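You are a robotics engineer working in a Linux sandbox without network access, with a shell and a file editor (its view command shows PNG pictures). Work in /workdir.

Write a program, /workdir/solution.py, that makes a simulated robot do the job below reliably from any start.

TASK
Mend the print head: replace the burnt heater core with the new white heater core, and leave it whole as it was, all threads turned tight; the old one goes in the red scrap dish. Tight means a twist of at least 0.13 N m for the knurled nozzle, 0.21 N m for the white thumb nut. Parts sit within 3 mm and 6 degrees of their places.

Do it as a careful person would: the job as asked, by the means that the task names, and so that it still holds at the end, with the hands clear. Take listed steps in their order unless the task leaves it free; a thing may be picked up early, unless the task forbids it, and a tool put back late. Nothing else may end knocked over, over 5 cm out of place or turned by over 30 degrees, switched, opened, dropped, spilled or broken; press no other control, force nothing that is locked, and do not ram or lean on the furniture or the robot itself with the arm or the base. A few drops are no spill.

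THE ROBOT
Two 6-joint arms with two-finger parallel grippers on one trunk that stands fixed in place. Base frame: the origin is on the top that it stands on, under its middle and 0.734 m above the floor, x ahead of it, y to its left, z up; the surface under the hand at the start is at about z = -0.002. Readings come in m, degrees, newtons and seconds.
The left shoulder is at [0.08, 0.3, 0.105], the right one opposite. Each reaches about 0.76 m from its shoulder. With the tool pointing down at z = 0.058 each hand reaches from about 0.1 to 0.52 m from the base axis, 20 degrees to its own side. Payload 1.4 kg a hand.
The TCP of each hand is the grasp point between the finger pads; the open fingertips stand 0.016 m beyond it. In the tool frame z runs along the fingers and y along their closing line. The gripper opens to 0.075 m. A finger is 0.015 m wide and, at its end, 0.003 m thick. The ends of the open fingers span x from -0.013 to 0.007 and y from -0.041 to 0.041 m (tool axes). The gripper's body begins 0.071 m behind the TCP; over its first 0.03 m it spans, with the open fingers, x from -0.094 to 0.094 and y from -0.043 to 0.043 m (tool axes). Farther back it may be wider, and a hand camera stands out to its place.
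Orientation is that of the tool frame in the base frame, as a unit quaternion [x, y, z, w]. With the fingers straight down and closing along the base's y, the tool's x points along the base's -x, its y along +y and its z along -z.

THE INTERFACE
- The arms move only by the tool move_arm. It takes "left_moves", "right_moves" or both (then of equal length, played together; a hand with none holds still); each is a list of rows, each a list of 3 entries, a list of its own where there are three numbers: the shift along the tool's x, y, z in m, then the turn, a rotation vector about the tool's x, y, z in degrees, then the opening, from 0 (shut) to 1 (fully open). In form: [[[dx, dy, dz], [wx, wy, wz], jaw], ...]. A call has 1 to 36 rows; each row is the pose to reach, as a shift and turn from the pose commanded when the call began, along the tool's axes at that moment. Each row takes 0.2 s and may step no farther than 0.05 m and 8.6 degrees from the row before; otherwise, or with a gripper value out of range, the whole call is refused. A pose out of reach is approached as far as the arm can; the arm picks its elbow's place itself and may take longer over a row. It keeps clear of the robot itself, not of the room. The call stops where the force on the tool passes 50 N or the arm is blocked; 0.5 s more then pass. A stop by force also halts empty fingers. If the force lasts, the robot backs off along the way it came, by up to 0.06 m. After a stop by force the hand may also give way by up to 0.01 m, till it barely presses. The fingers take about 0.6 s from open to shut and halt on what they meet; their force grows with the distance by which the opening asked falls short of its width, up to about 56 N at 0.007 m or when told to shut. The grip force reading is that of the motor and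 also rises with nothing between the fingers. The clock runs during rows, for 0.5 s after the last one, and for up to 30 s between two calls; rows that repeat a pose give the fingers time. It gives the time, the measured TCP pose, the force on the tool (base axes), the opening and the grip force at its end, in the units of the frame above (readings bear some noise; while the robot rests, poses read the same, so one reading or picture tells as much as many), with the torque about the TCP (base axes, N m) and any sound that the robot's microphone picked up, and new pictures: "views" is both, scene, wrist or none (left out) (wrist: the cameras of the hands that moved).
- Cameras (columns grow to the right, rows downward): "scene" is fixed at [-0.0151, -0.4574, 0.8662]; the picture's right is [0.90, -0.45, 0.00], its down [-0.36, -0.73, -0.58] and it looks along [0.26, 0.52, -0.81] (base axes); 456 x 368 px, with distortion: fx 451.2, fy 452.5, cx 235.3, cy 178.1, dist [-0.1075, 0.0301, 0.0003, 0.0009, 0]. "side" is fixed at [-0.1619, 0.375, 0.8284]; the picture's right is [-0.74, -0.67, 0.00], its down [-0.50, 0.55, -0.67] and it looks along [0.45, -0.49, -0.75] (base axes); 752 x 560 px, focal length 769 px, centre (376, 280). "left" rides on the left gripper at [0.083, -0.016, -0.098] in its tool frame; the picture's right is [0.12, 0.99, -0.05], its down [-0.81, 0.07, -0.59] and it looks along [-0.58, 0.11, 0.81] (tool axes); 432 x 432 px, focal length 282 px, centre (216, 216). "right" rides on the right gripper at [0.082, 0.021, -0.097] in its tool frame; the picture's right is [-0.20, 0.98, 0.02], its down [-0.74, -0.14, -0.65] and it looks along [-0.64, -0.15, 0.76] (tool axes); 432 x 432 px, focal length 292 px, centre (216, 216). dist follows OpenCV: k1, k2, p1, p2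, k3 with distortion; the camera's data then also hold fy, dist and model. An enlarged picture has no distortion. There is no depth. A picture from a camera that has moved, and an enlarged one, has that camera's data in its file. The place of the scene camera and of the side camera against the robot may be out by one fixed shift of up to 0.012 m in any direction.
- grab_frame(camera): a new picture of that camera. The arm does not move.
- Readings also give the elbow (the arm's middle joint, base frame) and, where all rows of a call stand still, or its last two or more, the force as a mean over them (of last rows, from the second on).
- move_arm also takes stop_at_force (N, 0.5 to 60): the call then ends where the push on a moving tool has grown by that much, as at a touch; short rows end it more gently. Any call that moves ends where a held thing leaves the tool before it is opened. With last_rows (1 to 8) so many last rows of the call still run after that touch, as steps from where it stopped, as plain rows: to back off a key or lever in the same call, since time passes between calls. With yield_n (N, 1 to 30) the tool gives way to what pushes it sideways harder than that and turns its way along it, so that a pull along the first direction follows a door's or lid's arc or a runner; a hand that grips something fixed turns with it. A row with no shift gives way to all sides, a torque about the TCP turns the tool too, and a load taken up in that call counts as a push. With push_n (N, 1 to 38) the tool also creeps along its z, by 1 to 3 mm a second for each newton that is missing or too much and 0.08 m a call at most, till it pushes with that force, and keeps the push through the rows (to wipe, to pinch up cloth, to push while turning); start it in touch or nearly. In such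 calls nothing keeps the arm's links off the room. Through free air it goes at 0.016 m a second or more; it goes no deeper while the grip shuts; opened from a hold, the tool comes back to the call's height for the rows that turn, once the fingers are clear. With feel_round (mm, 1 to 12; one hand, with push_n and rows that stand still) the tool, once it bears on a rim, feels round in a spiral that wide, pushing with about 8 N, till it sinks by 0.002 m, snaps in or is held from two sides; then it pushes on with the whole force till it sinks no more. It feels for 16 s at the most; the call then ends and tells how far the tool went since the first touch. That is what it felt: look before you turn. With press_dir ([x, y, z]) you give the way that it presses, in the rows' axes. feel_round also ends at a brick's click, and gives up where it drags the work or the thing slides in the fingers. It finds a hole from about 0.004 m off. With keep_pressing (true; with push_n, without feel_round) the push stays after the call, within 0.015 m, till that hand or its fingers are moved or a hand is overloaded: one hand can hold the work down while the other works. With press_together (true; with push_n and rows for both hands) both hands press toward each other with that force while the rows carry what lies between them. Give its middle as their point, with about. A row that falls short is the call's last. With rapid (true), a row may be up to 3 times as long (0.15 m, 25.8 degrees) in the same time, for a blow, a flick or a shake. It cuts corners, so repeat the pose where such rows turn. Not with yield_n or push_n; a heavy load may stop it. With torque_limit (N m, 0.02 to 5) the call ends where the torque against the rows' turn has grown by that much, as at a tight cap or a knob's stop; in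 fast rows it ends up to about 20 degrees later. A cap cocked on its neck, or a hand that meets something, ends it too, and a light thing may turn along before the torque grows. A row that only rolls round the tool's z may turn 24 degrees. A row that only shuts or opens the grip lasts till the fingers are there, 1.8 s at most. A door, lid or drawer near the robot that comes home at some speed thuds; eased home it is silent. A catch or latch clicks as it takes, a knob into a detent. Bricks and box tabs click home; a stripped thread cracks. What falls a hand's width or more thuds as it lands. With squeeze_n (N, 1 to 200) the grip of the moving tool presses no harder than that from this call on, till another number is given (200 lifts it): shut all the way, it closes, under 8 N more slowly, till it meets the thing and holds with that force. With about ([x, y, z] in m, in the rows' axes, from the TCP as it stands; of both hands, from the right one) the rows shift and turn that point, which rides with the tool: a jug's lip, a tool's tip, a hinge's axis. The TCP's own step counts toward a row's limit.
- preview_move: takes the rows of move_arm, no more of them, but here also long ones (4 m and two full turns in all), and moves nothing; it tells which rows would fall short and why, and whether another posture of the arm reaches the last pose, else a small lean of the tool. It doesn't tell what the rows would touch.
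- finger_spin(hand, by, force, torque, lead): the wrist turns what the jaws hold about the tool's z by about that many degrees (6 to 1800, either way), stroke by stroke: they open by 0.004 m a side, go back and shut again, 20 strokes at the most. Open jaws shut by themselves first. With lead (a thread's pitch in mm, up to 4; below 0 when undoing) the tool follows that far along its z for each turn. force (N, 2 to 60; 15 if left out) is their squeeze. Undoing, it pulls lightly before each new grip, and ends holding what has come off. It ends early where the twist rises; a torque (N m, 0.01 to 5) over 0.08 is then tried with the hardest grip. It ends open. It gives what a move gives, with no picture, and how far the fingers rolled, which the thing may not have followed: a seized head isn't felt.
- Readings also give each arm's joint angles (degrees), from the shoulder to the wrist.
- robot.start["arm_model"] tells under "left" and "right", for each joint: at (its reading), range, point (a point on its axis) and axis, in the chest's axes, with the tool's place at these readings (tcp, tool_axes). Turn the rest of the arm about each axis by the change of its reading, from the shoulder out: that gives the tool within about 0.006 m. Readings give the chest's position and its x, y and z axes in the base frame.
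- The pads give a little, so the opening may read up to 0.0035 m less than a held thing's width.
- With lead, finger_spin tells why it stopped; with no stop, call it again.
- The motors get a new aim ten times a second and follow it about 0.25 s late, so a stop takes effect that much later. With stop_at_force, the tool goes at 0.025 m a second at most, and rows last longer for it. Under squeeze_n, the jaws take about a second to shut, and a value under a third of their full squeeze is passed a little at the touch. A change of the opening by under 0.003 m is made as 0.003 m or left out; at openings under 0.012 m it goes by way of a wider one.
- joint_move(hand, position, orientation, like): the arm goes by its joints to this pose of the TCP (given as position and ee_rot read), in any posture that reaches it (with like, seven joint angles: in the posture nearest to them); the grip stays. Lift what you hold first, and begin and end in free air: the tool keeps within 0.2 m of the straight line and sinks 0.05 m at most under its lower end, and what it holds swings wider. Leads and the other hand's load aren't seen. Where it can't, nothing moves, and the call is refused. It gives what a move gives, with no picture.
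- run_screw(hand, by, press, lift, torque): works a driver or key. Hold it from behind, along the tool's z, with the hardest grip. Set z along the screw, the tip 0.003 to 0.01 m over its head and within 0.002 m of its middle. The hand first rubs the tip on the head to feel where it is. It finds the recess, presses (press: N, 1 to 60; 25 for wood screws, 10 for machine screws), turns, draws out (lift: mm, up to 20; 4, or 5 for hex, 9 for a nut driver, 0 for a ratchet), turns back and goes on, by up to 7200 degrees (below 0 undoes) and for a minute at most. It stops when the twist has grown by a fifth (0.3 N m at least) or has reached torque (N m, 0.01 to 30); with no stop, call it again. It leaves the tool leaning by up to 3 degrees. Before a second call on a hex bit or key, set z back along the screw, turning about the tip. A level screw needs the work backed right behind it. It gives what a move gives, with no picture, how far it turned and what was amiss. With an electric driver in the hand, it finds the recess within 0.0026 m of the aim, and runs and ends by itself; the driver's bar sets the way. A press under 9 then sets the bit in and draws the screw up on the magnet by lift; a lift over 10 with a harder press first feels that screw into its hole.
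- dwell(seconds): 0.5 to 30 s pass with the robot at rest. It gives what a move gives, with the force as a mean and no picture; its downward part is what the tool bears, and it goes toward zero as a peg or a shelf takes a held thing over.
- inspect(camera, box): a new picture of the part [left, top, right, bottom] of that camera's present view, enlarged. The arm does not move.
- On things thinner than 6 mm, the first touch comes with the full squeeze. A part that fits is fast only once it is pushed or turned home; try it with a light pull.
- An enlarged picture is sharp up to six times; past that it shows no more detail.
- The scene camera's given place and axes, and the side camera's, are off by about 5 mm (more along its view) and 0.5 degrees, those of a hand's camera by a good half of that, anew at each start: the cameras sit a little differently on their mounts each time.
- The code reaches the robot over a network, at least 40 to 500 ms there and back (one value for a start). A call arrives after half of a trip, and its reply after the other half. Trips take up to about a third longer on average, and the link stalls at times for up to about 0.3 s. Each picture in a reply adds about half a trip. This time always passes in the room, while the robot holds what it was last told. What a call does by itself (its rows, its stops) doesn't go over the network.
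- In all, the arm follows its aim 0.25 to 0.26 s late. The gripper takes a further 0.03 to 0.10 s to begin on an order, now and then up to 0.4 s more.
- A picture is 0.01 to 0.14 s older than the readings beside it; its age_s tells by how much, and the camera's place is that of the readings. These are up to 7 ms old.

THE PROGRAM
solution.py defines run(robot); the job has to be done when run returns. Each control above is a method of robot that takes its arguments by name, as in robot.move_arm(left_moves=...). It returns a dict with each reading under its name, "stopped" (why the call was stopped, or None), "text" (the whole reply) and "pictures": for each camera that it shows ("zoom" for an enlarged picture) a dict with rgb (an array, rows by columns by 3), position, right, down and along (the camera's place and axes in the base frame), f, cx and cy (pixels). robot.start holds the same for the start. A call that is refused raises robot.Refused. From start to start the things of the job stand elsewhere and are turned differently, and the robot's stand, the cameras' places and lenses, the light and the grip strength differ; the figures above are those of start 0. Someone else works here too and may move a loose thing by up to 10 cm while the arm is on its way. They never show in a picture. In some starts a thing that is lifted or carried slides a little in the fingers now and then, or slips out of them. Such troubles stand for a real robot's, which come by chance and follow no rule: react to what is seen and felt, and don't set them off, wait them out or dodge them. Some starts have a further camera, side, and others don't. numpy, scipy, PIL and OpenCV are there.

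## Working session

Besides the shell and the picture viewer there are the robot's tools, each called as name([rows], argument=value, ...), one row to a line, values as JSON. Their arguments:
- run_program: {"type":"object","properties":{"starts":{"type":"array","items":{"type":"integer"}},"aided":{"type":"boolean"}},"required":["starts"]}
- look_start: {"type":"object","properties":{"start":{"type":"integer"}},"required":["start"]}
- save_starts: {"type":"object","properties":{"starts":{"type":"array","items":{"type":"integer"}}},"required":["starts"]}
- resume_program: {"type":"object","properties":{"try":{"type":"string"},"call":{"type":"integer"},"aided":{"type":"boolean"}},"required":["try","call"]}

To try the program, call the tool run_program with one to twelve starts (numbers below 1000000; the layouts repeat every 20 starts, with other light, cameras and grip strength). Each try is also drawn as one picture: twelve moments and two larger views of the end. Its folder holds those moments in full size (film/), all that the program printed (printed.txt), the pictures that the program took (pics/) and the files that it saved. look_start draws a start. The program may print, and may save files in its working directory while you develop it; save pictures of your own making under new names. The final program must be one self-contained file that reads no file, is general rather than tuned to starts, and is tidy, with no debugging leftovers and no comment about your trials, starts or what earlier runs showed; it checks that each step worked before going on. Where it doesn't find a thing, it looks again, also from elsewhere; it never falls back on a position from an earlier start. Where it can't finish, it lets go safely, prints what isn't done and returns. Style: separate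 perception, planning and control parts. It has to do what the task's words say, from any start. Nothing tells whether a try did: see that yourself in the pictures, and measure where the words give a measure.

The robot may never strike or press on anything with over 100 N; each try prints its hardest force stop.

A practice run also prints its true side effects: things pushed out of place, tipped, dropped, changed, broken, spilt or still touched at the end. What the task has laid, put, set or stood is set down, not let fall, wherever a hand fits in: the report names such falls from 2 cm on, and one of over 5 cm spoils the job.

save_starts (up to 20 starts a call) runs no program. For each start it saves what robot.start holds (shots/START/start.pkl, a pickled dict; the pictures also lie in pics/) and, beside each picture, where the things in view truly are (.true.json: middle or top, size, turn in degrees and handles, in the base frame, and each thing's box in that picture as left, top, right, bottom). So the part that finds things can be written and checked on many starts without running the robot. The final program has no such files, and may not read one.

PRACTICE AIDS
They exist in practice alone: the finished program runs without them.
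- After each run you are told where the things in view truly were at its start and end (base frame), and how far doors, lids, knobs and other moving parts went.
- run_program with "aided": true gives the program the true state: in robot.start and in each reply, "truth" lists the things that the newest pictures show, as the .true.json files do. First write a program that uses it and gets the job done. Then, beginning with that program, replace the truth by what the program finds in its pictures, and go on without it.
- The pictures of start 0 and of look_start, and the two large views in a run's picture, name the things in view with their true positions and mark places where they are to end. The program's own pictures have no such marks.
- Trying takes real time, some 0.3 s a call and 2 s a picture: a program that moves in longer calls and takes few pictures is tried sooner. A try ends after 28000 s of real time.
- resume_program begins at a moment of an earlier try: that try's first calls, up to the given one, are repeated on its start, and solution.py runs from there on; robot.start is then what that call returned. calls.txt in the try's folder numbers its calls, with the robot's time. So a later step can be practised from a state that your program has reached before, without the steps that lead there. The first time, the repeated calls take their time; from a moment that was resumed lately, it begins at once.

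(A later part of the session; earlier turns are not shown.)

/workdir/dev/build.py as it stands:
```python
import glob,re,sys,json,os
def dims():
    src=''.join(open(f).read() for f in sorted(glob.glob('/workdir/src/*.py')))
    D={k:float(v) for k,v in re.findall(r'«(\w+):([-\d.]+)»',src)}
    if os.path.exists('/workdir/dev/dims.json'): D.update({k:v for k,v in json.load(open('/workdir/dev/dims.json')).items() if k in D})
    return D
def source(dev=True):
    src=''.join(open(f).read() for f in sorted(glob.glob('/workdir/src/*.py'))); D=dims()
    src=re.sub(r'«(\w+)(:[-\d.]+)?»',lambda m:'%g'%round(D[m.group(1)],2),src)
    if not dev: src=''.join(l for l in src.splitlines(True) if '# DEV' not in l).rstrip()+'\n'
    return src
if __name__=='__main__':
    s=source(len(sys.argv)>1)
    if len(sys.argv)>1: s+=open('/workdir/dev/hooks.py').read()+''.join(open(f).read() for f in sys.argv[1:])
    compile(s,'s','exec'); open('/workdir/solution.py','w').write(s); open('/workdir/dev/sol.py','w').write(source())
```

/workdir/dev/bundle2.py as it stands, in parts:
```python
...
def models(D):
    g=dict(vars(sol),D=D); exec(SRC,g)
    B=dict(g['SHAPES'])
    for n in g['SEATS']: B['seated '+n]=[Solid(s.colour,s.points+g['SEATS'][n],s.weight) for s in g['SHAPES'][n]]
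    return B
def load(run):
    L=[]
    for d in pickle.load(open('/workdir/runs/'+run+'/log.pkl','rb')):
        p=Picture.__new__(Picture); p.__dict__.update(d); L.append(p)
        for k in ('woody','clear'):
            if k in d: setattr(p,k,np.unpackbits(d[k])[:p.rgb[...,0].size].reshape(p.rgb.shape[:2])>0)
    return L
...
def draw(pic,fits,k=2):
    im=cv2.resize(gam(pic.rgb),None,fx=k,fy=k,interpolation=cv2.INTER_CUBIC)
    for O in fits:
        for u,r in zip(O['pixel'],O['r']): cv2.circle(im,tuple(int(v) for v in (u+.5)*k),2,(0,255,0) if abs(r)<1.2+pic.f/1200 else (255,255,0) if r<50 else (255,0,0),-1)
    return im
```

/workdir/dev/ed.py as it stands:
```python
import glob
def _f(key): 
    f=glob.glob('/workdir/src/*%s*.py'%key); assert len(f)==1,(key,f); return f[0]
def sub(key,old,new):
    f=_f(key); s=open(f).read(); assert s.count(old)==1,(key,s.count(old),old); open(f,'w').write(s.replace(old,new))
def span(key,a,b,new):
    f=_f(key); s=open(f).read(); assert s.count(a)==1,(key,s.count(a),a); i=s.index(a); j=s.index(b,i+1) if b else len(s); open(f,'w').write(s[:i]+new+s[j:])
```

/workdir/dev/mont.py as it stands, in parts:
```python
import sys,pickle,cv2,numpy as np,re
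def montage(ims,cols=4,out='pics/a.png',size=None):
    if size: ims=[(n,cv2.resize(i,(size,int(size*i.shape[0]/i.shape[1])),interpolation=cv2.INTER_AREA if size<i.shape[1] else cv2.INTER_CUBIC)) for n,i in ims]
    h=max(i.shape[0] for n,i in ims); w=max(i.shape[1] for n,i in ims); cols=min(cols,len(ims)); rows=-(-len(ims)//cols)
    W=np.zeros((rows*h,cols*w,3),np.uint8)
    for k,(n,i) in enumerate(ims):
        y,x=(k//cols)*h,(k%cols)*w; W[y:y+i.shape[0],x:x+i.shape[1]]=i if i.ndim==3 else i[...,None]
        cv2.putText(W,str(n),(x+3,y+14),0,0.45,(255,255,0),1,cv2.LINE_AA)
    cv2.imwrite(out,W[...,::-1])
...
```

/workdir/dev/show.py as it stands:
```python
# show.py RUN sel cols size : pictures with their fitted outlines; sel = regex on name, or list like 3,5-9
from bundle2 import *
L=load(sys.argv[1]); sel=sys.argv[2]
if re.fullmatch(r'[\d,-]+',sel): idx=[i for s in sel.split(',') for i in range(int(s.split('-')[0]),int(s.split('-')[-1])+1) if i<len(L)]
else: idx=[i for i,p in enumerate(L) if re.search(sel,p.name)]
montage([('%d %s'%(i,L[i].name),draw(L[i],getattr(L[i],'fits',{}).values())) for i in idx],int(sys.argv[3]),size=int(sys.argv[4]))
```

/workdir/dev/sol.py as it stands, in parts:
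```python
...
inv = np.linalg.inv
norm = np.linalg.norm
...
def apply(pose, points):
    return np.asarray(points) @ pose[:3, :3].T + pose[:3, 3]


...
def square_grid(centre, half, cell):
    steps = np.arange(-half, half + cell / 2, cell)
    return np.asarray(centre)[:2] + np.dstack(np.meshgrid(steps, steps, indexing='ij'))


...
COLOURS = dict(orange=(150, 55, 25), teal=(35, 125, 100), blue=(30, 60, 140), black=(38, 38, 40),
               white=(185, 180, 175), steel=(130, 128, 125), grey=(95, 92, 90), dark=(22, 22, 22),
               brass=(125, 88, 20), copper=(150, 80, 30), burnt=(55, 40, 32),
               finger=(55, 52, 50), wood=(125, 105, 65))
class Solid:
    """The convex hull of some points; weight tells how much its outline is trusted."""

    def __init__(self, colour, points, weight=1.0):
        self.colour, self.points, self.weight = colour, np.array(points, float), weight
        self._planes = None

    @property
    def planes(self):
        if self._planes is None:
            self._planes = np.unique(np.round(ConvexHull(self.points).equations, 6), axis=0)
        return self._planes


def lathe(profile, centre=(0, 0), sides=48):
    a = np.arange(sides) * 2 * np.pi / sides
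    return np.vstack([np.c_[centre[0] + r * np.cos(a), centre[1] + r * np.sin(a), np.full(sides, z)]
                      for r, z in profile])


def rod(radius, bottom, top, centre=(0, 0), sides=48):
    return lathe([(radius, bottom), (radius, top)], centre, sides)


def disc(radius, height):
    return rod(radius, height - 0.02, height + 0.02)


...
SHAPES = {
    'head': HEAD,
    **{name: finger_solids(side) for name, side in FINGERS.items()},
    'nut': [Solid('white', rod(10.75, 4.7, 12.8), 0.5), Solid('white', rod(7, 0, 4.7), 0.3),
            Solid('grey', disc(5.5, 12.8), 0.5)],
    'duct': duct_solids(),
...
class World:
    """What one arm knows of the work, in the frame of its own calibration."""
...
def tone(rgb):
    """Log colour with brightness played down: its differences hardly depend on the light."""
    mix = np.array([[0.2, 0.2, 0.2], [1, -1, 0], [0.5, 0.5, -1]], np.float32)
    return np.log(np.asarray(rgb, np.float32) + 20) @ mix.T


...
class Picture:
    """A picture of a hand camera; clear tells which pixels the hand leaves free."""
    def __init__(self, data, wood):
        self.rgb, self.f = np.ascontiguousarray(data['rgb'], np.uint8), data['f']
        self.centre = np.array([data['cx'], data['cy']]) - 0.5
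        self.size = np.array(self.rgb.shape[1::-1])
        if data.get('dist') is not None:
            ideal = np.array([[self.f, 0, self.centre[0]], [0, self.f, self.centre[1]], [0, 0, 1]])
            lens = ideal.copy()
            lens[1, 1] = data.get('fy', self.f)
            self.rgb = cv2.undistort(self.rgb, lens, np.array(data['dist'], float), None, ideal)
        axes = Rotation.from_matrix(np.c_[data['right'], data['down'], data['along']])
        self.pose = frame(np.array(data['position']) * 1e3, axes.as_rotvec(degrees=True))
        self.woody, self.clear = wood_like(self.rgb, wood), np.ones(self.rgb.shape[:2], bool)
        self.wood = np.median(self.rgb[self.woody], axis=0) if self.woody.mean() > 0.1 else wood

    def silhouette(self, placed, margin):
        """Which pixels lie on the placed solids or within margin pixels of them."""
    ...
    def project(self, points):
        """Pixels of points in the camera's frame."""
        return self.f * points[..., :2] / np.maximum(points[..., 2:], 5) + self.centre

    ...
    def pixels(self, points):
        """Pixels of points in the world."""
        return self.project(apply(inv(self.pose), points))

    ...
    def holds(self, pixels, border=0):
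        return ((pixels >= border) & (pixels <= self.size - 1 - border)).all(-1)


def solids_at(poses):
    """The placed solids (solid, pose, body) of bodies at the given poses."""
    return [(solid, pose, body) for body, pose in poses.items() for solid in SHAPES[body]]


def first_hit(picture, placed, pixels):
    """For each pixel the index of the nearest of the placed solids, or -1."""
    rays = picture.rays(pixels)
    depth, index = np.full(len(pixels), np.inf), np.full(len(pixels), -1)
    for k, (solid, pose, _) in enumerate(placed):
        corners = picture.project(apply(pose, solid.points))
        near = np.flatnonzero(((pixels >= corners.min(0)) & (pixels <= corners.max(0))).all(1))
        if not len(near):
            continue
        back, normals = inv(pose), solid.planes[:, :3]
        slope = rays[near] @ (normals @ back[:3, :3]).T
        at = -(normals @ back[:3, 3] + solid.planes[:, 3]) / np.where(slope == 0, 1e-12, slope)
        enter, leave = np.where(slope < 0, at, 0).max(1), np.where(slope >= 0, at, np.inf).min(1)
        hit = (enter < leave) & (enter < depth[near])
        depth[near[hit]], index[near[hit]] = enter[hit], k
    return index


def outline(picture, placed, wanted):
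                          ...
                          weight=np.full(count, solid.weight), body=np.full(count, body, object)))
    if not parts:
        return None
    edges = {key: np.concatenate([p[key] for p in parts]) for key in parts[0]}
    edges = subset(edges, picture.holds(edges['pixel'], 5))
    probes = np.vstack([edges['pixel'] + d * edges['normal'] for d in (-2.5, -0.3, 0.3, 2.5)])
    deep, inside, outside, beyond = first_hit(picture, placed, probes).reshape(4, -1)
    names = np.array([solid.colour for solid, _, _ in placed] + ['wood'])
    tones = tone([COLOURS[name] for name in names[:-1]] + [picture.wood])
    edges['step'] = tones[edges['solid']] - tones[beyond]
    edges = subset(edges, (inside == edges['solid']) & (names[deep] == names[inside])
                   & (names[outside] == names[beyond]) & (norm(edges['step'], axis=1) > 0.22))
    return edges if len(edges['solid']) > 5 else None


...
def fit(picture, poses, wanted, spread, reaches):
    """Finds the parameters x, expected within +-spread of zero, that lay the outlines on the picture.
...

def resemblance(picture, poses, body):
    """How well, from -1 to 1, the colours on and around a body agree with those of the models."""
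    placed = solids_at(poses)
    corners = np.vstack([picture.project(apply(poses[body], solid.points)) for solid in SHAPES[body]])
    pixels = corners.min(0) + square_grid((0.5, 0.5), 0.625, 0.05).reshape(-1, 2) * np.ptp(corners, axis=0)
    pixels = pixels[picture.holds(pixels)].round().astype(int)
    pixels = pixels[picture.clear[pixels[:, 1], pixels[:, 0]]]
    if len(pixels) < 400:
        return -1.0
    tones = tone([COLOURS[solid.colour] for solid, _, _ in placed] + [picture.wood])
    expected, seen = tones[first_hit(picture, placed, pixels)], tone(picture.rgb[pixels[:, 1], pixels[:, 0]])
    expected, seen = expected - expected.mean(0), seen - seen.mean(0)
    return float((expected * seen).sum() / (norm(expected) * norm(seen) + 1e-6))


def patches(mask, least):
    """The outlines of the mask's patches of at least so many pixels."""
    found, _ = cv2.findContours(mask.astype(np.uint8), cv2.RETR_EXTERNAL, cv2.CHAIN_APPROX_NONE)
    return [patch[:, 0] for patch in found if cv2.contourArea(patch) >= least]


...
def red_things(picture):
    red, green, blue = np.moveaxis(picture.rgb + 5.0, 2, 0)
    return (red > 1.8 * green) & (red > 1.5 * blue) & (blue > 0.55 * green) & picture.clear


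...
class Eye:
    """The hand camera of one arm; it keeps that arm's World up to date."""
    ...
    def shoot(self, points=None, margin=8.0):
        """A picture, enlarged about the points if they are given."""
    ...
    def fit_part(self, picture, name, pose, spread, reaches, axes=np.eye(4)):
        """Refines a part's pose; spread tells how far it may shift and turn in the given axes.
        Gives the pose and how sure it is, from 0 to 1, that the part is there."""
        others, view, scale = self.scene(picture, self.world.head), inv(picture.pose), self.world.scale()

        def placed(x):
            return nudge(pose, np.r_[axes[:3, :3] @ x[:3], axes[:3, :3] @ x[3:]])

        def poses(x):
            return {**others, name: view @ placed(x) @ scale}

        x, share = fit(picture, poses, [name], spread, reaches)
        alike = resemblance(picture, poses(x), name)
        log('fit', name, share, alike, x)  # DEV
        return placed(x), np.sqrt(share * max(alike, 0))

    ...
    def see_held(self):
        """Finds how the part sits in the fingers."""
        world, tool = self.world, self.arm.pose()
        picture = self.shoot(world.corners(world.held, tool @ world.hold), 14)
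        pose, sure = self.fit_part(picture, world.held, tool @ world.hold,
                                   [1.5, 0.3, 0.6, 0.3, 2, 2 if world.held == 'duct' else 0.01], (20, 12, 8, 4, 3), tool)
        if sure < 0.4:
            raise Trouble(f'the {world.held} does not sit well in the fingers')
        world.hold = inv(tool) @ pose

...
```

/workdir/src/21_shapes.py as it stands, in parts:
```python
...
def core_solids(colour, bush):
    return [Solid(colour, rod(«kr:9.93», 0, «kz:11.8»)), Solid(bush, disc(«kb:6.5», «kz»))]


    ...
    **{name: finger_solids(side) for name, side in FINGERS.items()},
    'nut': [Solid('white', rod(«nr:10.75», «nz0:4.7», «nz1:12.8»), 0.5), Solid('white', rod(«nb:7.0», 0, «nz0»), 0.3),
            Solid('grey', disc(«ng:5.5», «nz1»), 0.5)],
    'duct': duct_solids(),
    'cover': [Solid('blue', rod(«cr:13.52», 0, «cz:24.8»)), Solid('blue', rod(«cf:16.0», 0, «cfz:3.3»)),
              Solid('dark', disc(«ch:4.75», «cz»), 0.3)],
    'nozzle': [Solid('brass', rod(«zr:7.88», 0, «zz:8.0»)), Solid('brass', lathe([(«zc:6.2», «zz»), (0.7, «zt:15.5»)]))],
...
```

View /workdir/pics/b.png

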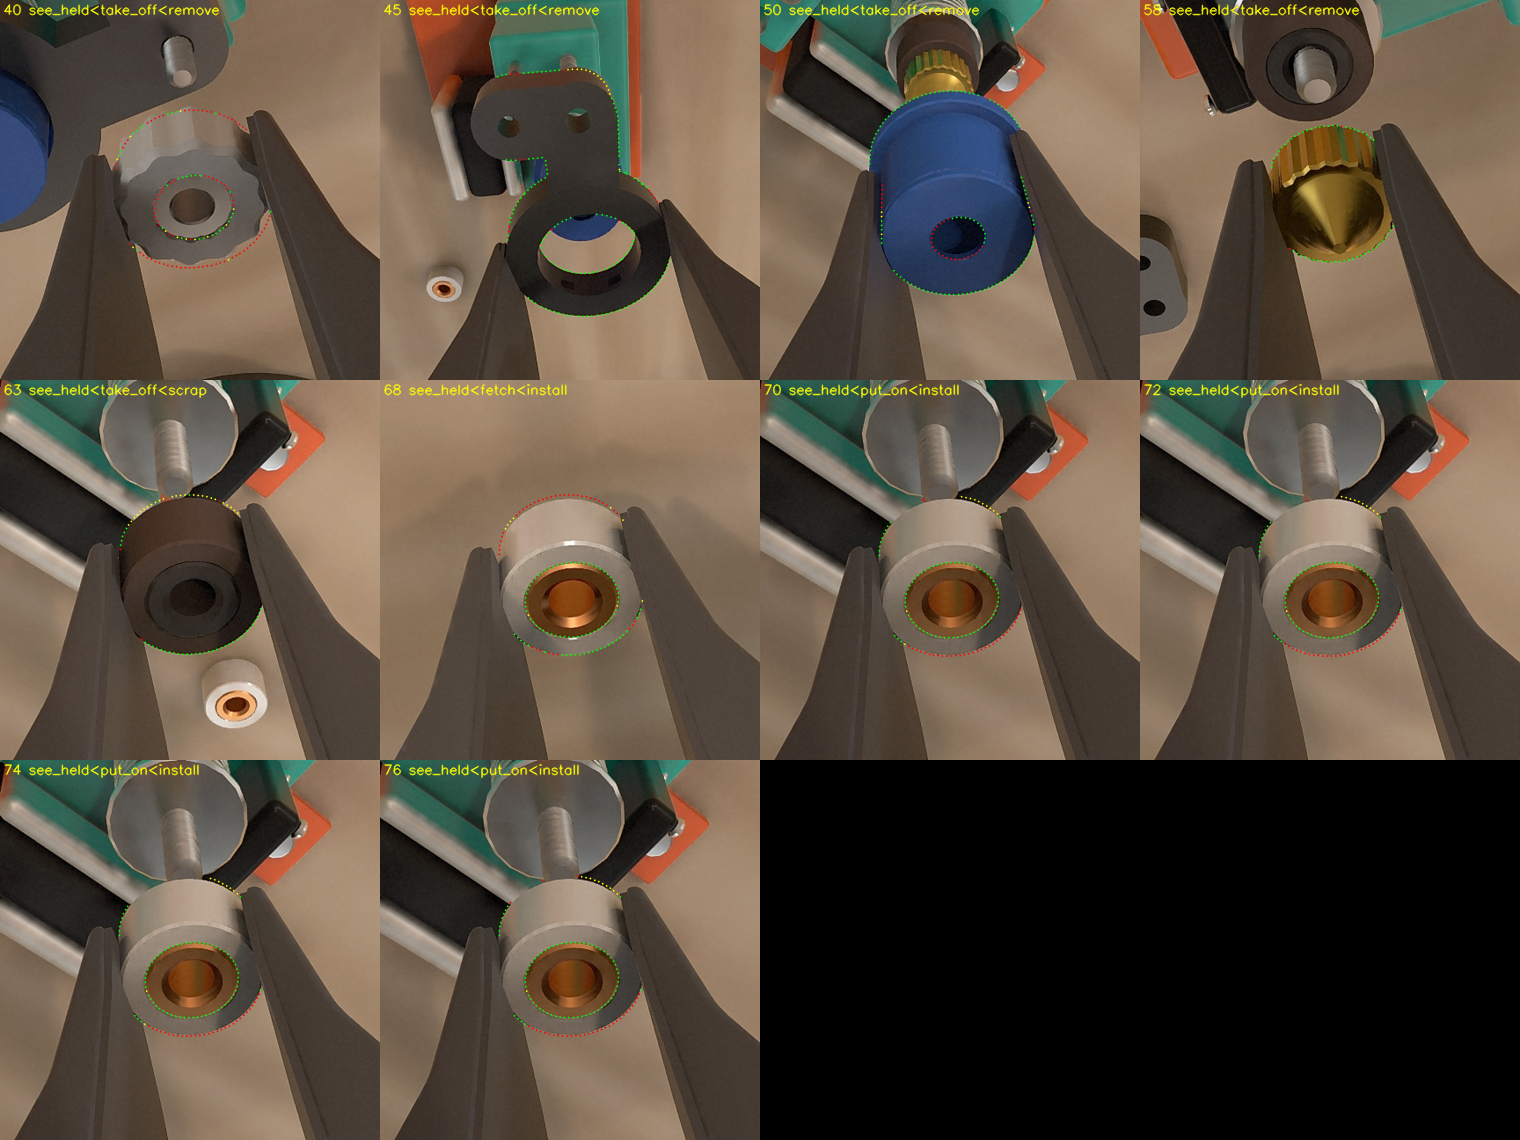

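View /workdir/pics/a.png

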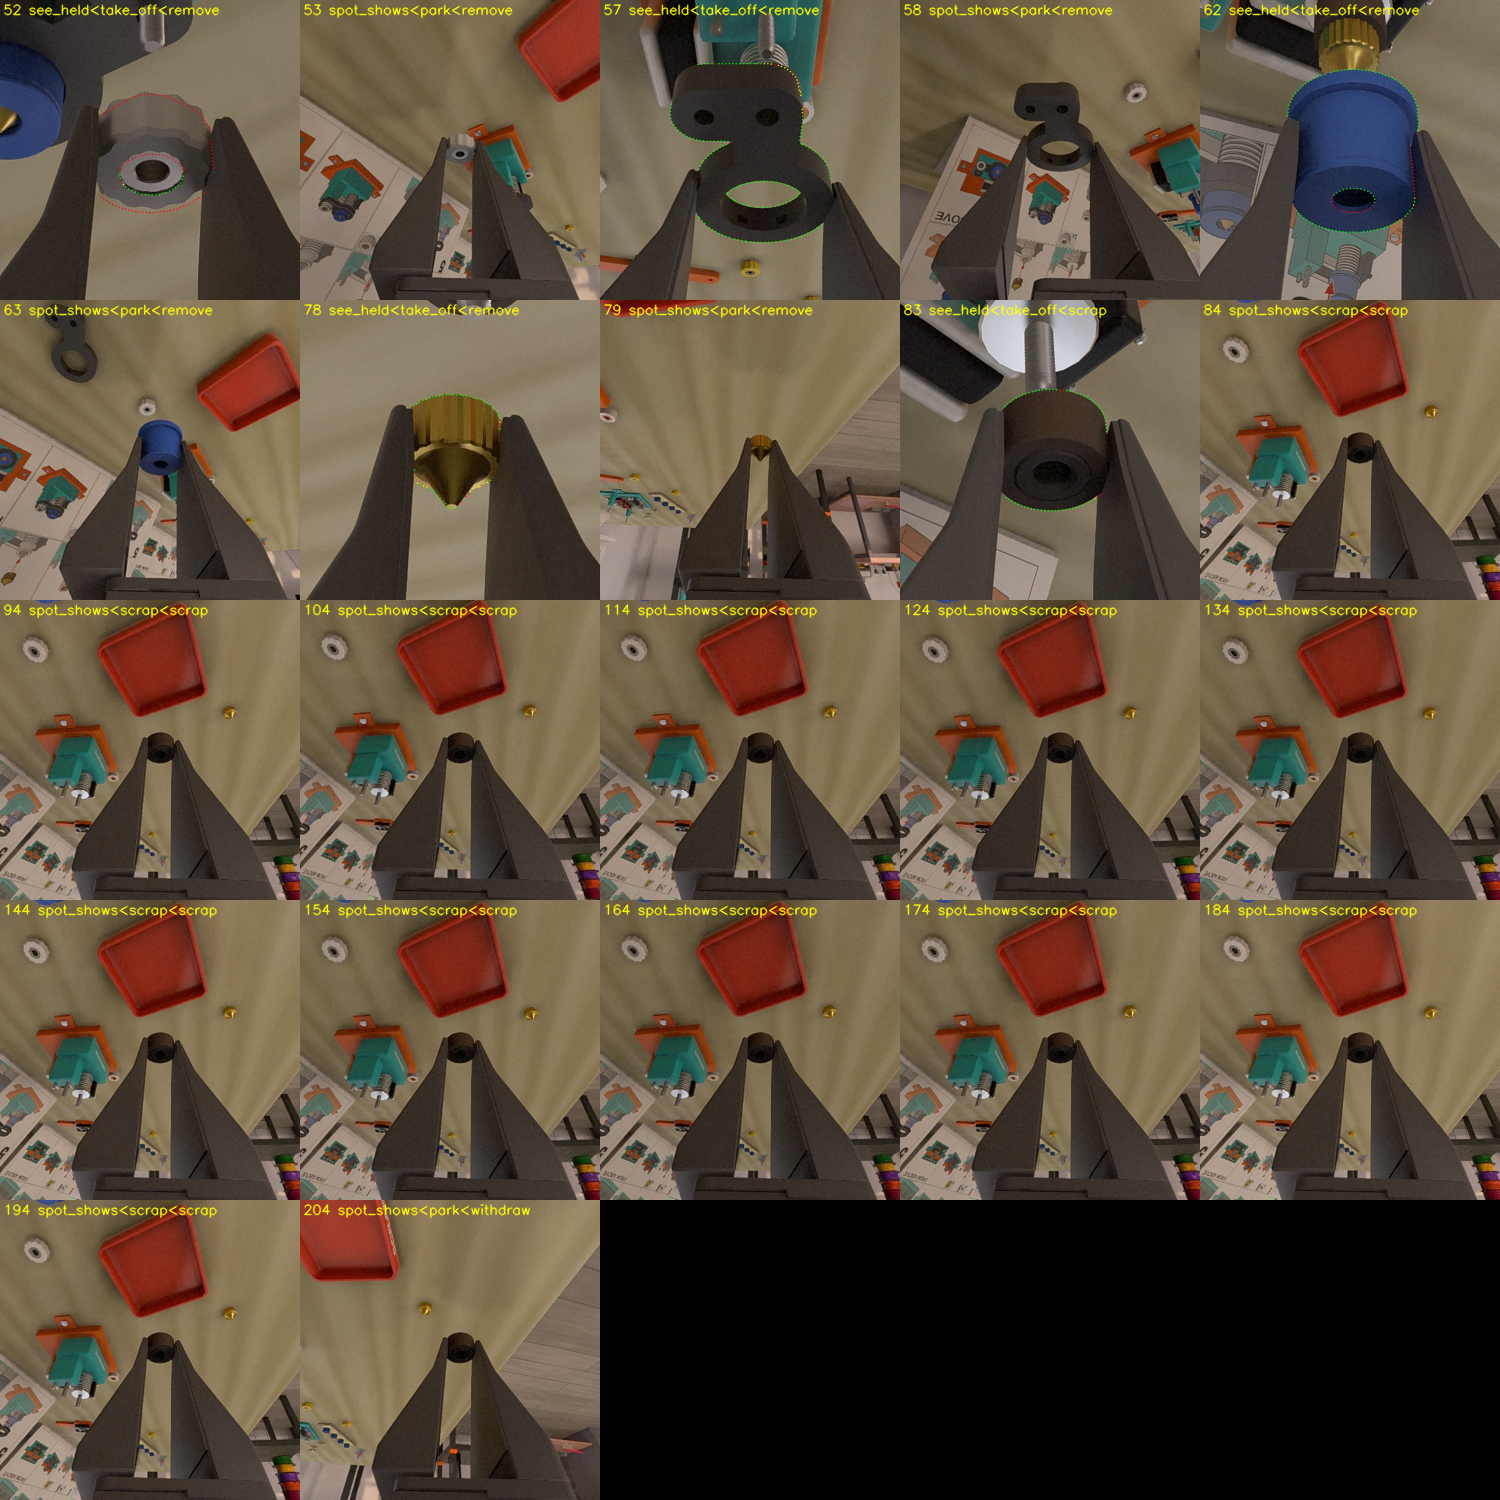

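```bash
cd /workdir/dev && cat > t8.py <<'E'
from bundle2 import *
import os
np.set_printoptions(precision=2,suppress=True,linewidth=200)
for s in sorted(map(int,os.listdir('/workdir/shots'))):
    st=pickle.load(open(f'/workdir/shots/{s}/start.pkl','rb')); out=[]
    for cam in ('left','right','scene','side'):
        if cam not in st['pictures']: continue
        f=glob.glob(f'/workdir/shots/{s}/pics/*{cam}*.true.json'); T=json.load(open(f[0])); T=T if isinstance(T,list) else T.get('things',T)
        p=Picture(st['pictures'][cam],COLOURS['wood'])
        for t in T:
            if t['name']=='red scrap dish':
                c=np.array(t.get('centre',t.get('top')))*1e3; px=p.pixels(c+np.c_[square_grid((0,0),20,4).reshape(-1,2),np.zeros(121)]); px=px[p.holds(px)].astype(int)
                v=p.rgb[px[:,1],px[:,0]].astype(float); v=v[v[:,0]+5>1.7*(v[:,1]+5)]
                if len(v)>30: m=np.median(v,0)+5; out.append('%s %s r/g %.1f b/g %.2f'%(cam[:2],(m-5).astype(int),m[0]/m[1],m[2]/m[1]))
                break
    print(s,' | '.join(out))
for r in ('024_start1','024_start12','024_start13'):
    L=load(r); p=[p for p in L if 'scrap' in p.name and 'spot' in p.name][0]; s=p.state
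    px=p.pixels(np.r_[s['dish'],0]+np.c_[square_grid((0,0),24,4).reshape(-1,2),np.zeros(169)]).astype(int); v=p.rgb[px[:,1],px[:,0]]+5.
    p=[p for p in L if 'study' in p.name][-1]; px=p.pixels(apply(s['head']@np.diag([s['width']]*2+[s['height'],1]),[(x,y,13) for x in(-34,56) for y in range(-25,55,5)]+[(x,-29,13) for x in range(-30,50,5)])); px=px[p.holds(px)].astype(int); o=p.rgb[px[:,1],px[:,0]]+5.; o=o[o[:,0]>1.7*o[:,1]]
    print(r,'dish',np.median(v,0),np.percentile(v[:,0]/v[:,1],[5,50,95]),np.percentile(v[:,2]/v[:,1],[5,50,95]),'orange',np.median(o,0),np.median(o[:,0]/o[:,1]),np.median(o[:,2]/o[:,1]),'wood',s['wood'])
E
python3 t8.py; python3 show.py 024_start1 '28,40' 2 700
```

```text
0 sc [111  34  29] r/g 3.0 b/g 0.87 | si [112  18  25] r/g 5.1 b/g 1.30
1 sc [154  22  21] r/g 5.9 b/g 0.96 | si [125  40  36] r/g 2.9 b/g 0.91
2 sc [126  33  29] r/g 3.4 b/g 0.89 | si [123  28  16] r/g 3.9 b/g 0.64
3 sc [122  17  15] r/g 5.8 b/g 0.91 | si [123  17  29] r/g 5.8 b/g 1.55
4 sc [80 11 15] r/g 5.3 b/g 1.25 | si [85 21 29] r/g 3.5 b/g 1.31
5 sc [104  21  29] r/g 4.2 b/g 1.31 | si [124  22  38] r/g 4.8 b/g 1.59
6 sc [122  15  24] r/g 6.3 b/g 1.45 | si [141  33  30] r/g 3.8 b/g 0.92
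7 si [110  26  23] r/g 3.7 b/g 0.90
8 sc [87 16 25] r/g 4.4 b/g 1.43 | si [149  22  31] r/g 5.7 b/g 1.33
9 le [117  23  25] r/g 4.4 b/g 1.07 | sc [91 18 25] r/g 4.2 b/g 1.30 | si [102  31  33] r/g 3.0 b/g 1.06
10 sc [115  21  23] r/g 4.6 b/g 1.08 | si [114  33  23] r/g 3.1 b/g 0.74
11 sc [151  26  35] r/g 5.0 b/g 1.29 | si [138  26  20] r/g 4.6 b/g 0.81
12 sc [108  23  20] r/g 4.0 b/g 0.89 | si [119  36  39] r/g 3.0 b/g 1.07
13 le [123  32  20] r/g 3.5 b/g 0.68 | sc [88 18 13] r/g 4.1 b/g 0.78 | si [123  32  30] r/g 3.5 b/g 0.95
14 sc [91 22 26] r/g 3.6 b/g 1.15 | si [116  23  31] r/g 4.3 b/g 1.29
15 sc [120  28  22] r/g 3.8 b/g 0.82
16 sc [90 19 27] r/g 3.9 b/g 1.31 | si [93 30 34] r/g 2.8 b/g 1.11
17 sc [150  22  14] r/g 5.7 b/g 0.70 | si [123  40  42] r/g 2.8 b/g 1.04
18 sc [110  16   6] r/g 5.5 b/g 0.52 | si [130  30  21] r/g 3.9 b/g 0.74
19 le [120  32  30] r/g 3.4 b/g 0.95 | sc [129  35  19] r/g 3.4 b/g 0.60 | si [108  33  33] r/g 3.0 b/g 1.00
20 sc [124  30  31] r/g 3.7 b/g 1.03 | si [120  39  40] r/g 2.8 b/g 1.02
21 sc [123  32  24] r/g 3.5 b/g 0.78 | si [111  22  19] r/g 4.3 b/g 0.89
23 sc [98 16 21] r/g 4.9 b/g 1.24 | si [121  41  41] r/g 2.7 b/g 1.00
33 sc [115  27  31] r/g 3.8 b/g 1.12 | si [135  41  37] r/g 3.0 b/g 0.91
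40 sc [100  16  12] r/g 5.0 b/g 0.81 | si [107  41  30] r/g 2.4 b/g 0.76
53 sc [123  30  31] r/g 3.7 b/g 1.03 | si [134  44  51] r/g 2.8 b/g 1.14
024_start1 dish [143.  46.  41.] [2.78 3.16 3.46] [0.86 0.89 0.92] orange [153.  52.  26.] 2.92 0.5151515151515151 wood [145. 118.  89.]
024_start12 dish [110.  30.  26.] [3.06 3.59 4.07] [0.78 0.85 0.92] orange [104.  43.  22.] 2.4523809523809526 0.5227272727272727 wood [122.  99.  60.]
024_start13 dish [108.  24.  14.] [3.81 4.44 5.08] [0.5 0.6 0.7] orange [92. 39. 20.] 2.366071428571429 0.5 wood [98. 81. 52.]
```

View /workdir/pics/a.png

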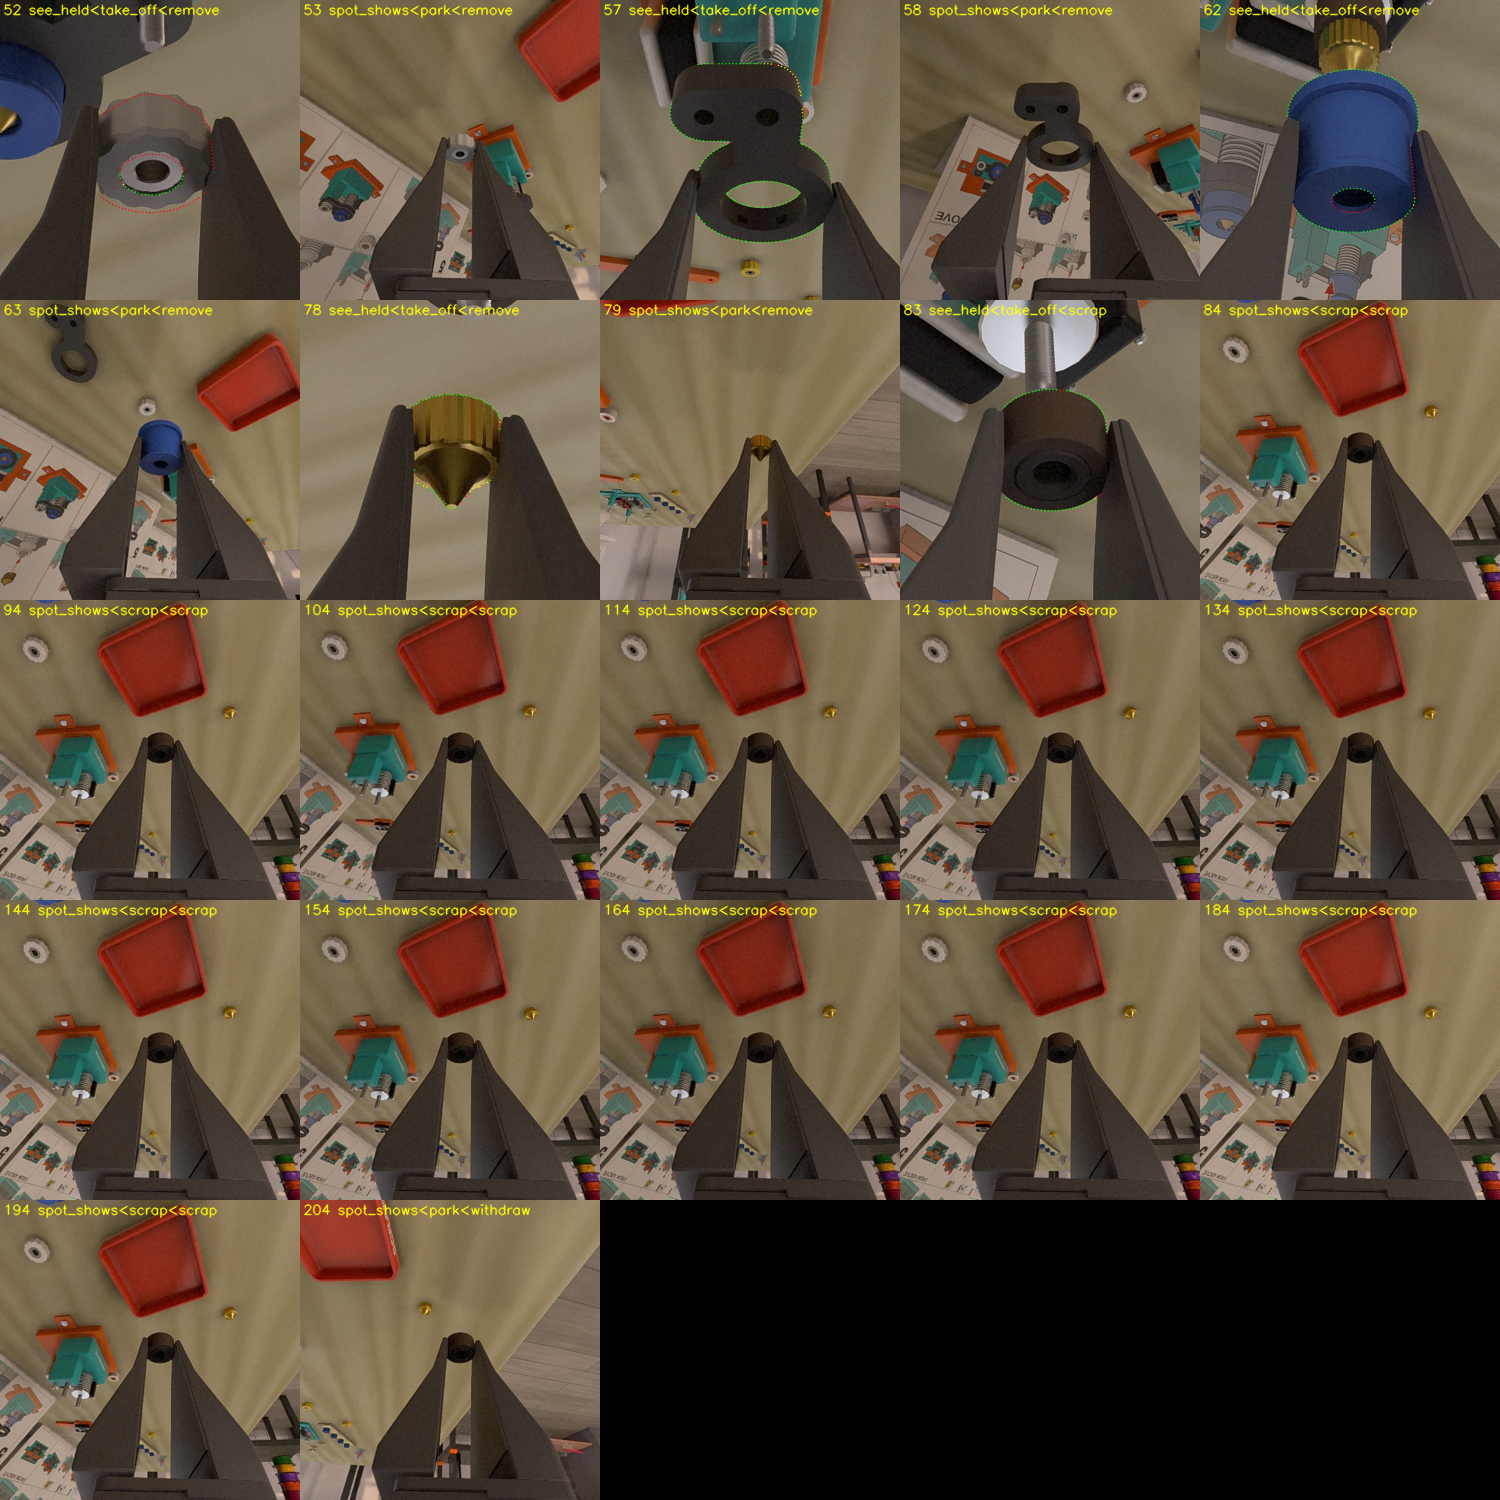

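```bash
cd /workdir && cat dev/mont.py | head -20; sed -i "s#'pics/a.png'#'/workdir/pics/a.png'#" dev/mont.py; cd dev; python3 - <<'E'
from bundle2 import *
ims=[]
for r,idx in (('024_start1',(40,)),('024_start13',(52,)),('024_start12',None)):
    L=load(r)
    for i in idx or [[i for i,p in enumerate(L) if 'see_held' in p.name][0]]:
        p=L[i]; h=p.rgb.shape[0]; ims.append((r,p.rgb[int(h*.22):int(h*.78),int(h*.22):int(h*.78)].copy()))
        p=L[i-1]; s=p.state; c=p.pixels(apply(s['head']@np.diag([s['width']]*2+[s['height'],1]),(40,0,103))).astype(int); ims.append((r,p.rgb[max(c[1]-90,0):c[1]+90,max(c[0]-90,0):c[0]+90].copy()))
montage(ims,3,size=400)
E
```

```text
import sys,pickle,cv2,numpy as np,re
def montage(ims,cols=4,out='pics/a.png',size=None):
    if size: ims=[(n,cv2.resize(i,(size,int(size*i.shape[0]/i.shape[1])),interpolation=cv2.INTER_AREA if size<i.shape[1] else cv2.INTER_CUBIC)) for n,i in ims]
    h=max(i.shape[0] for n,i in ims); w=max(i.shape[1] for n,i in ims); cols=min(cols,len(ims)); rows=-(-len(ims)//cols)
    W=np.zeros((rows*h,cols*w,3),np.uint8)
    for k,(n,i) in enumerate(ims):
        y,x=(k//cols)*h,(k%cols)*w; W[y:y+i.shape[0],x:x+i.shape[1]]=i if i.ndim==3 else i[...,None]
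        cv2.putText(W,str(n),(x+3,y+14),0,0.45,(255,255,0),1,cv2.LINE_AA)
    cv2.imwrite(out,W[...,::-1])
def gam(i,g=0.7): return (255*(i/255.)**g).astype(np.uint8)
if __name__=='__main__':
    L=[e for e in pickle.load(open(sys.argv[1]+'/log.pkl','rb')) if e['kind']=='pic']
    pat=sys.argv[2] if len(sys.argv)>2 else '.'
    montage([('%d %s'%(k,e['name']),gam(e['rgb'])) for k,e in enumerate(L) if re.search(pat,e['name'])],cols=int(sys.argv[3]) if len(sys.argv)>3 else 4,size=int(sys.argv[4]) if len(sys.argv)>4 else None)
```

View /workdir/pics/a.png

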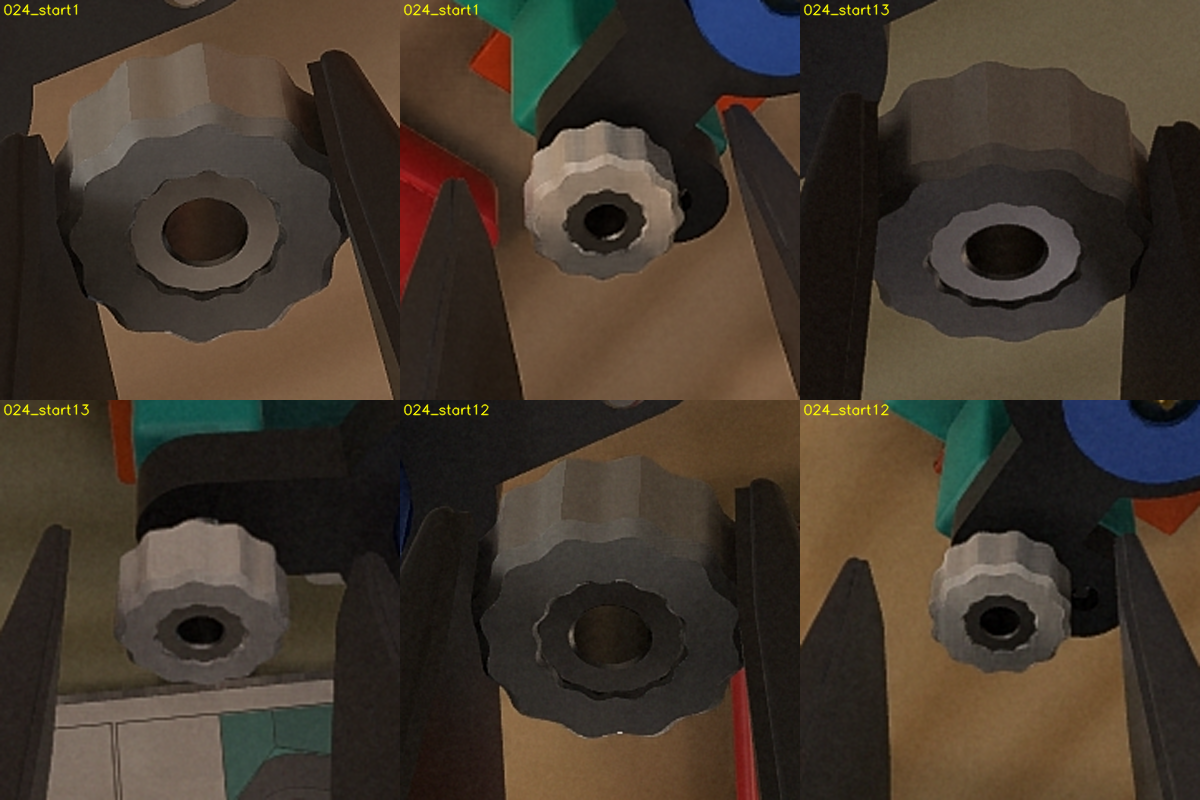

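```bash
cd /workdir/dev && python3 - <<'E'
from ed import *
sub('35_',"(red > 1.8 * green) & (red > 1.5 * blue) & (blue > 0.55 * green) & picture.clear","(red > 1.8 * green) & (red > 1.5 * blue) & (green - blue < 0.22 * (red - blue)) & picture.clear")
sub('20_','''    """The convex hull of some points; weight tells how much its outline is trusted."""

    def __init__(self, colour, points, weight=1.0):
        self.colour, self.points, self.weight = colour, np.array(points, float), weight''','''    """The convex hull of some points; weight tells how much its outline is trusted, and sunk how deep
    inside another solid it still shows."""

    def __init__(self, colour, points, weight=1.0, sunk=0.0):
        self.colour, self.points, self.weight, self.sunk = colour, np.array(points, float), weight, sunk''')
sub('20_','''def disc(radius, height):
    return rod(radius, height - 0.02, height + 0.02)
''','''def inlay(colour, radius, height, weight=1.0):
    """A disc in the face of a solid; a smaller one shows through a larger one."""
    return Solid(colour, rod(radius, height - 0.02, height + 0.02), weight, 3 - radius / 5)
''')
sub('21_',"return [Solid(colour, rod(«kr:9.93», 0, «kz:11.8»)), Solid(bush, disc(«kb:6.5», «kz»))]","return [Solid(colour, lathe([(«kr» - 0.5, 0), («kr:9.93», 0.5), («kr», «kz» - 0.5), («kr» - 0.5, «kz:11.9»)])),\n            inlay(bush, «kb:6.5», «kz»)]")
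sub('21_','''    'nut': [Solid('white', rod(«nr:10.75», «nz0:4.7», «nz1:12.8»), 0.5), Solid('white', rod(«nb:7.0», 0, «nz0»), 0.3),
            Solid('grey', disc(«ng:5.5», «nz1»), 0.5)],''','''    'nut': [Solid('white', lathe([(«nr:10.75», «nz0:4.7»), («nr», «nz1:13.0» - 0.9), («nr» - 0.9, «nz1»)]), 0.5),
            Solid('white', rod(«nb:7.0», 0, «nz0»), 0.3), inlay('grey', «ng:5.5», «nz1», 0.3), inlay('dark', «nh:2.9», «nz2:12.3»)],''')
sub('21_',"Solid('dark', disc(«ch:4.75», «cz»), 0.3)]","inlay('dark', «ch:4.75», «cz», 0.3)]")
sub('30_','''        hit = (enter < leave) & (enter < depth[near])
        depth[near[hit]], index[near[hit]] = enter[hit], k''','''        hit = (enter < leave) & (enter - solid.sunk < depth[near])
        depth[near[hit]], index[near[hit]] = enter[hit] - solid.sunk, k''')
sub('30_','''        self.wood = np.median(self.rgb[self.woody], axis=0) if self.woody.mean() > 0.1 else wood
''','''        self.wood = np.median(self.rgb[self.woody], axis=0) if self.woody.mean() > 0.1 else wood
        self.colours = {**COLOURS, 'wood': self.wood}
''')
sub('30_','''    tones = tone([COLOURS[name] for name in names[:-1]] + [picture.wood])
''','''    tones = tone([picture.colours[name] for name in names])
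''')
span('35_','def resemblance','def patches','''def colours_round(picture, poses, body):
    """For a grid of pixels on and around a body: the names of the models' colours, and the colours seen."""
    placed = solids_at(poses)
    corners = np.vstack([picture.project(apply(poses[body], solid.points)) for solid in SHAPES[body]])
    pixels = corners.min(0) + square_grid((0.5, 0.5), 0.625, 0.05).reshape(-1, 2) * np.ptp(corners, axis=0)
    pixels = pixels[picture.holds(pixels)].round().astype(int)
    pixels = pixels[picture.clear[pixels[:, 1], pixels[:, 0]]]
    names = np.array([solid.colour for solid, _, _ in placed] + ['wood'])
    return names[first_hit(picture, placed, pixels)], picture.rgb[pixels[:, 1], pixels[:, 0]]


def resemblance(picture, poses, body):
    """How well, from -1 to 1, the colours on and around a body agree with those of the models."""
    names, seen = colours_round(picture, poses, body)
    if len(names) < 400:
        return -1.0
    expected, seen = tone([picture.colours[name] for name in names]), tone(seen)
    expected, seen = expected - expected.mean(0), seen - seen.mean(0)
    return float((expected * seen).sum() / (norm(expected) * norm(seen) + 1e-6))


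def learn_shade(picture, poses, body):
    """Makes the colours that the picture expects as bright as they show on and around the body."""
    names, seen = colours_round(picture, poses, body)
    for name in set(names):
        colour = np.array(picture.colours[name])
        picture.colours[name] = colour * np.clip(np.median(seen[names == name].sum(1)) / colour.sum(), 0.25, 1.5)


''')
sub('38_','''        x, share = fit(picture, poses, [name], spread, reaches)
        alike''','''        learn_shade(picture, poses(np.zeros(6)), name)
        x, share = fit(picture, poses, [name], spread, reaches)
        alike''')
sub('38_','''        picture = self.shoot(world.corners(world.held, tool @ world.hold), 14)
''','''        picture = self.shoot(world.corners(world.held, tool @ world.hold), 14)
        picture.clear[:] = True
''')
E
python3 build.py dev/full.py 2>/dev/null || (cd .. && python3 dev/build.py dev/full.py); cat > replay.py <<'E'
# replays Eye methods on logged pictures
from bundle2 import *
np.set_printoptions(precision=2,suppress=True,linewidth=200)
class FakeArm:
    def __init__(s,p): s.opening=p.opening; s.tool=p.state['guess']@inv(p.state['mount']); s.side=p.state['side']
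    def pose(s): return s.tool
    def correct(s,t): s.tool=t
def eye_for(p):
    e=Eye.__new__(Eye); s=p.state; e.arm=FakeArm(p); e.mount=s['mount']; e.wood=s['wood']; e.world=w=World()
    for k in ('head','width','height','held','hold','dish'): setattr(w,k,s[k])
    w.seated=dict(s['seated']); w.loose=dict(s['loose']); p.pose=s['guess'].copy(); p.colours={**COLOURS,'wood':p.wood}; p.fits={}
    e.bench=square_grid((60,300 if s['side']=='left' else -300),640,2.5).astype(np.float32)
    e.shoot=lambda *a,**k:p; return e
def talk(): sol.log=lambda *a:print(*[('%.2f'%x if isinstance(x,(float,np.floating)) else x) for x in a])
E
cat > t9.py <<'E'
from replay import *
talk(); ims=[]
for r in sys.argv[1:]:
    L=load(r); done=set()
    for i,p in enumerate(L):
        if 'see_held' in p.name and (p.name,p.state['held']) not in done:
            done.add((p.name,p.state['held'])); e=eye_for(p); print(r,i,end=' ')
            try: e.see_held()
            except Trouble as t: print(t)
            if p.state['held'] in ('nut','new core'): h=p.rgb.shape[0]; ims.append(('%s %d'%(r,i),draw(p,p.fits.values())))
montage(ims,4,size=360)
E
python3 t9.py 024_start1 024_start12 024_start13
```

```text
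024_start1 40 fit nut 0.64 0.71 [ 0.87 -0.07  0.08 -0.01 -0.11  0.  ]
024_start1 45 fit duct 0.90 0.89 [ 0.08 -0.15 -0.46  0.02  0.79  0.01]
024_start1 50 fit cover 0.88 0.91 [-0.29 -0.21  0.09 -0.02 -0.93  0.  ]
024_start1 58 fit nozzle 0.98 0.74 [ 0.12 -0.15  0.02 -0.01  0.05  0.  ]
024_start1 63 fit old core 0.97 0.78 [-0.17 -0.23 -0.13  0.    0.61 -0.  ]
024_start1 68 fit new core 0.89 0.82 [-0.63 -0.12  0.3   0.02 -1.45  0.  ]
024_start1 70 fit new core 0.94 0.81 [-0.18 -0.14 -0.11 -0.03 -1.3  -0.  ]
024_start12 38 fit nut 0.72 0.74 [ 0.45  0.05  0.11  0.01 -0.08  0.  ]
024_start12 43 fit duct 0.90 0.92 [ 0.05  0.1  -0.41  0.09  0.34 -0.09]
024_start12 48 fit cover 0.96 0.94 [-0.55  0.03  0.2  -0.   -1.13  0.  ]
024_start12 58 fit nozzle 1.00 0.79 [-0.13  0.14  0.08  0.01  0.06  0.  ]
024_start12 63 fit old core 0.96 0.76 [-0.06  0.05 -0.31  0.02  0.25  0.  ]
024_start12 68 fit new core 0.99 0.85 [ 0.11 -0.07 -0.53  0.03 -1.25 -0.  ]
024_start12 70 fit new core 0.91 0.78 [ 0.21 -0.01 -0.93 -0.02 -2.1  -0.  ]
024_start13 52 fit nut 0.69 0.74 [ 0.14 -0.05  0.05 -0.   -0.07  0.  ]
024_start13 57 fit duct 0.92 0.87 [-0.42 -0.06 -0.33  0.16 -0.23  0.63]
024_start13 62 fit cover 0.86 0.90 [ 0.06  0.03 -0.03 -0.07 -1.54  0.  ]
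024_start13 78 fit nozzle 0.85 0.81 [-0.04 -0.09  0.1  -0.01 -0.01  0.  ]
024_start13 83 fit old core 0.86 0.75 [ 0.56 -0.12  0.44 -0.01  0.72  0.  ]
```

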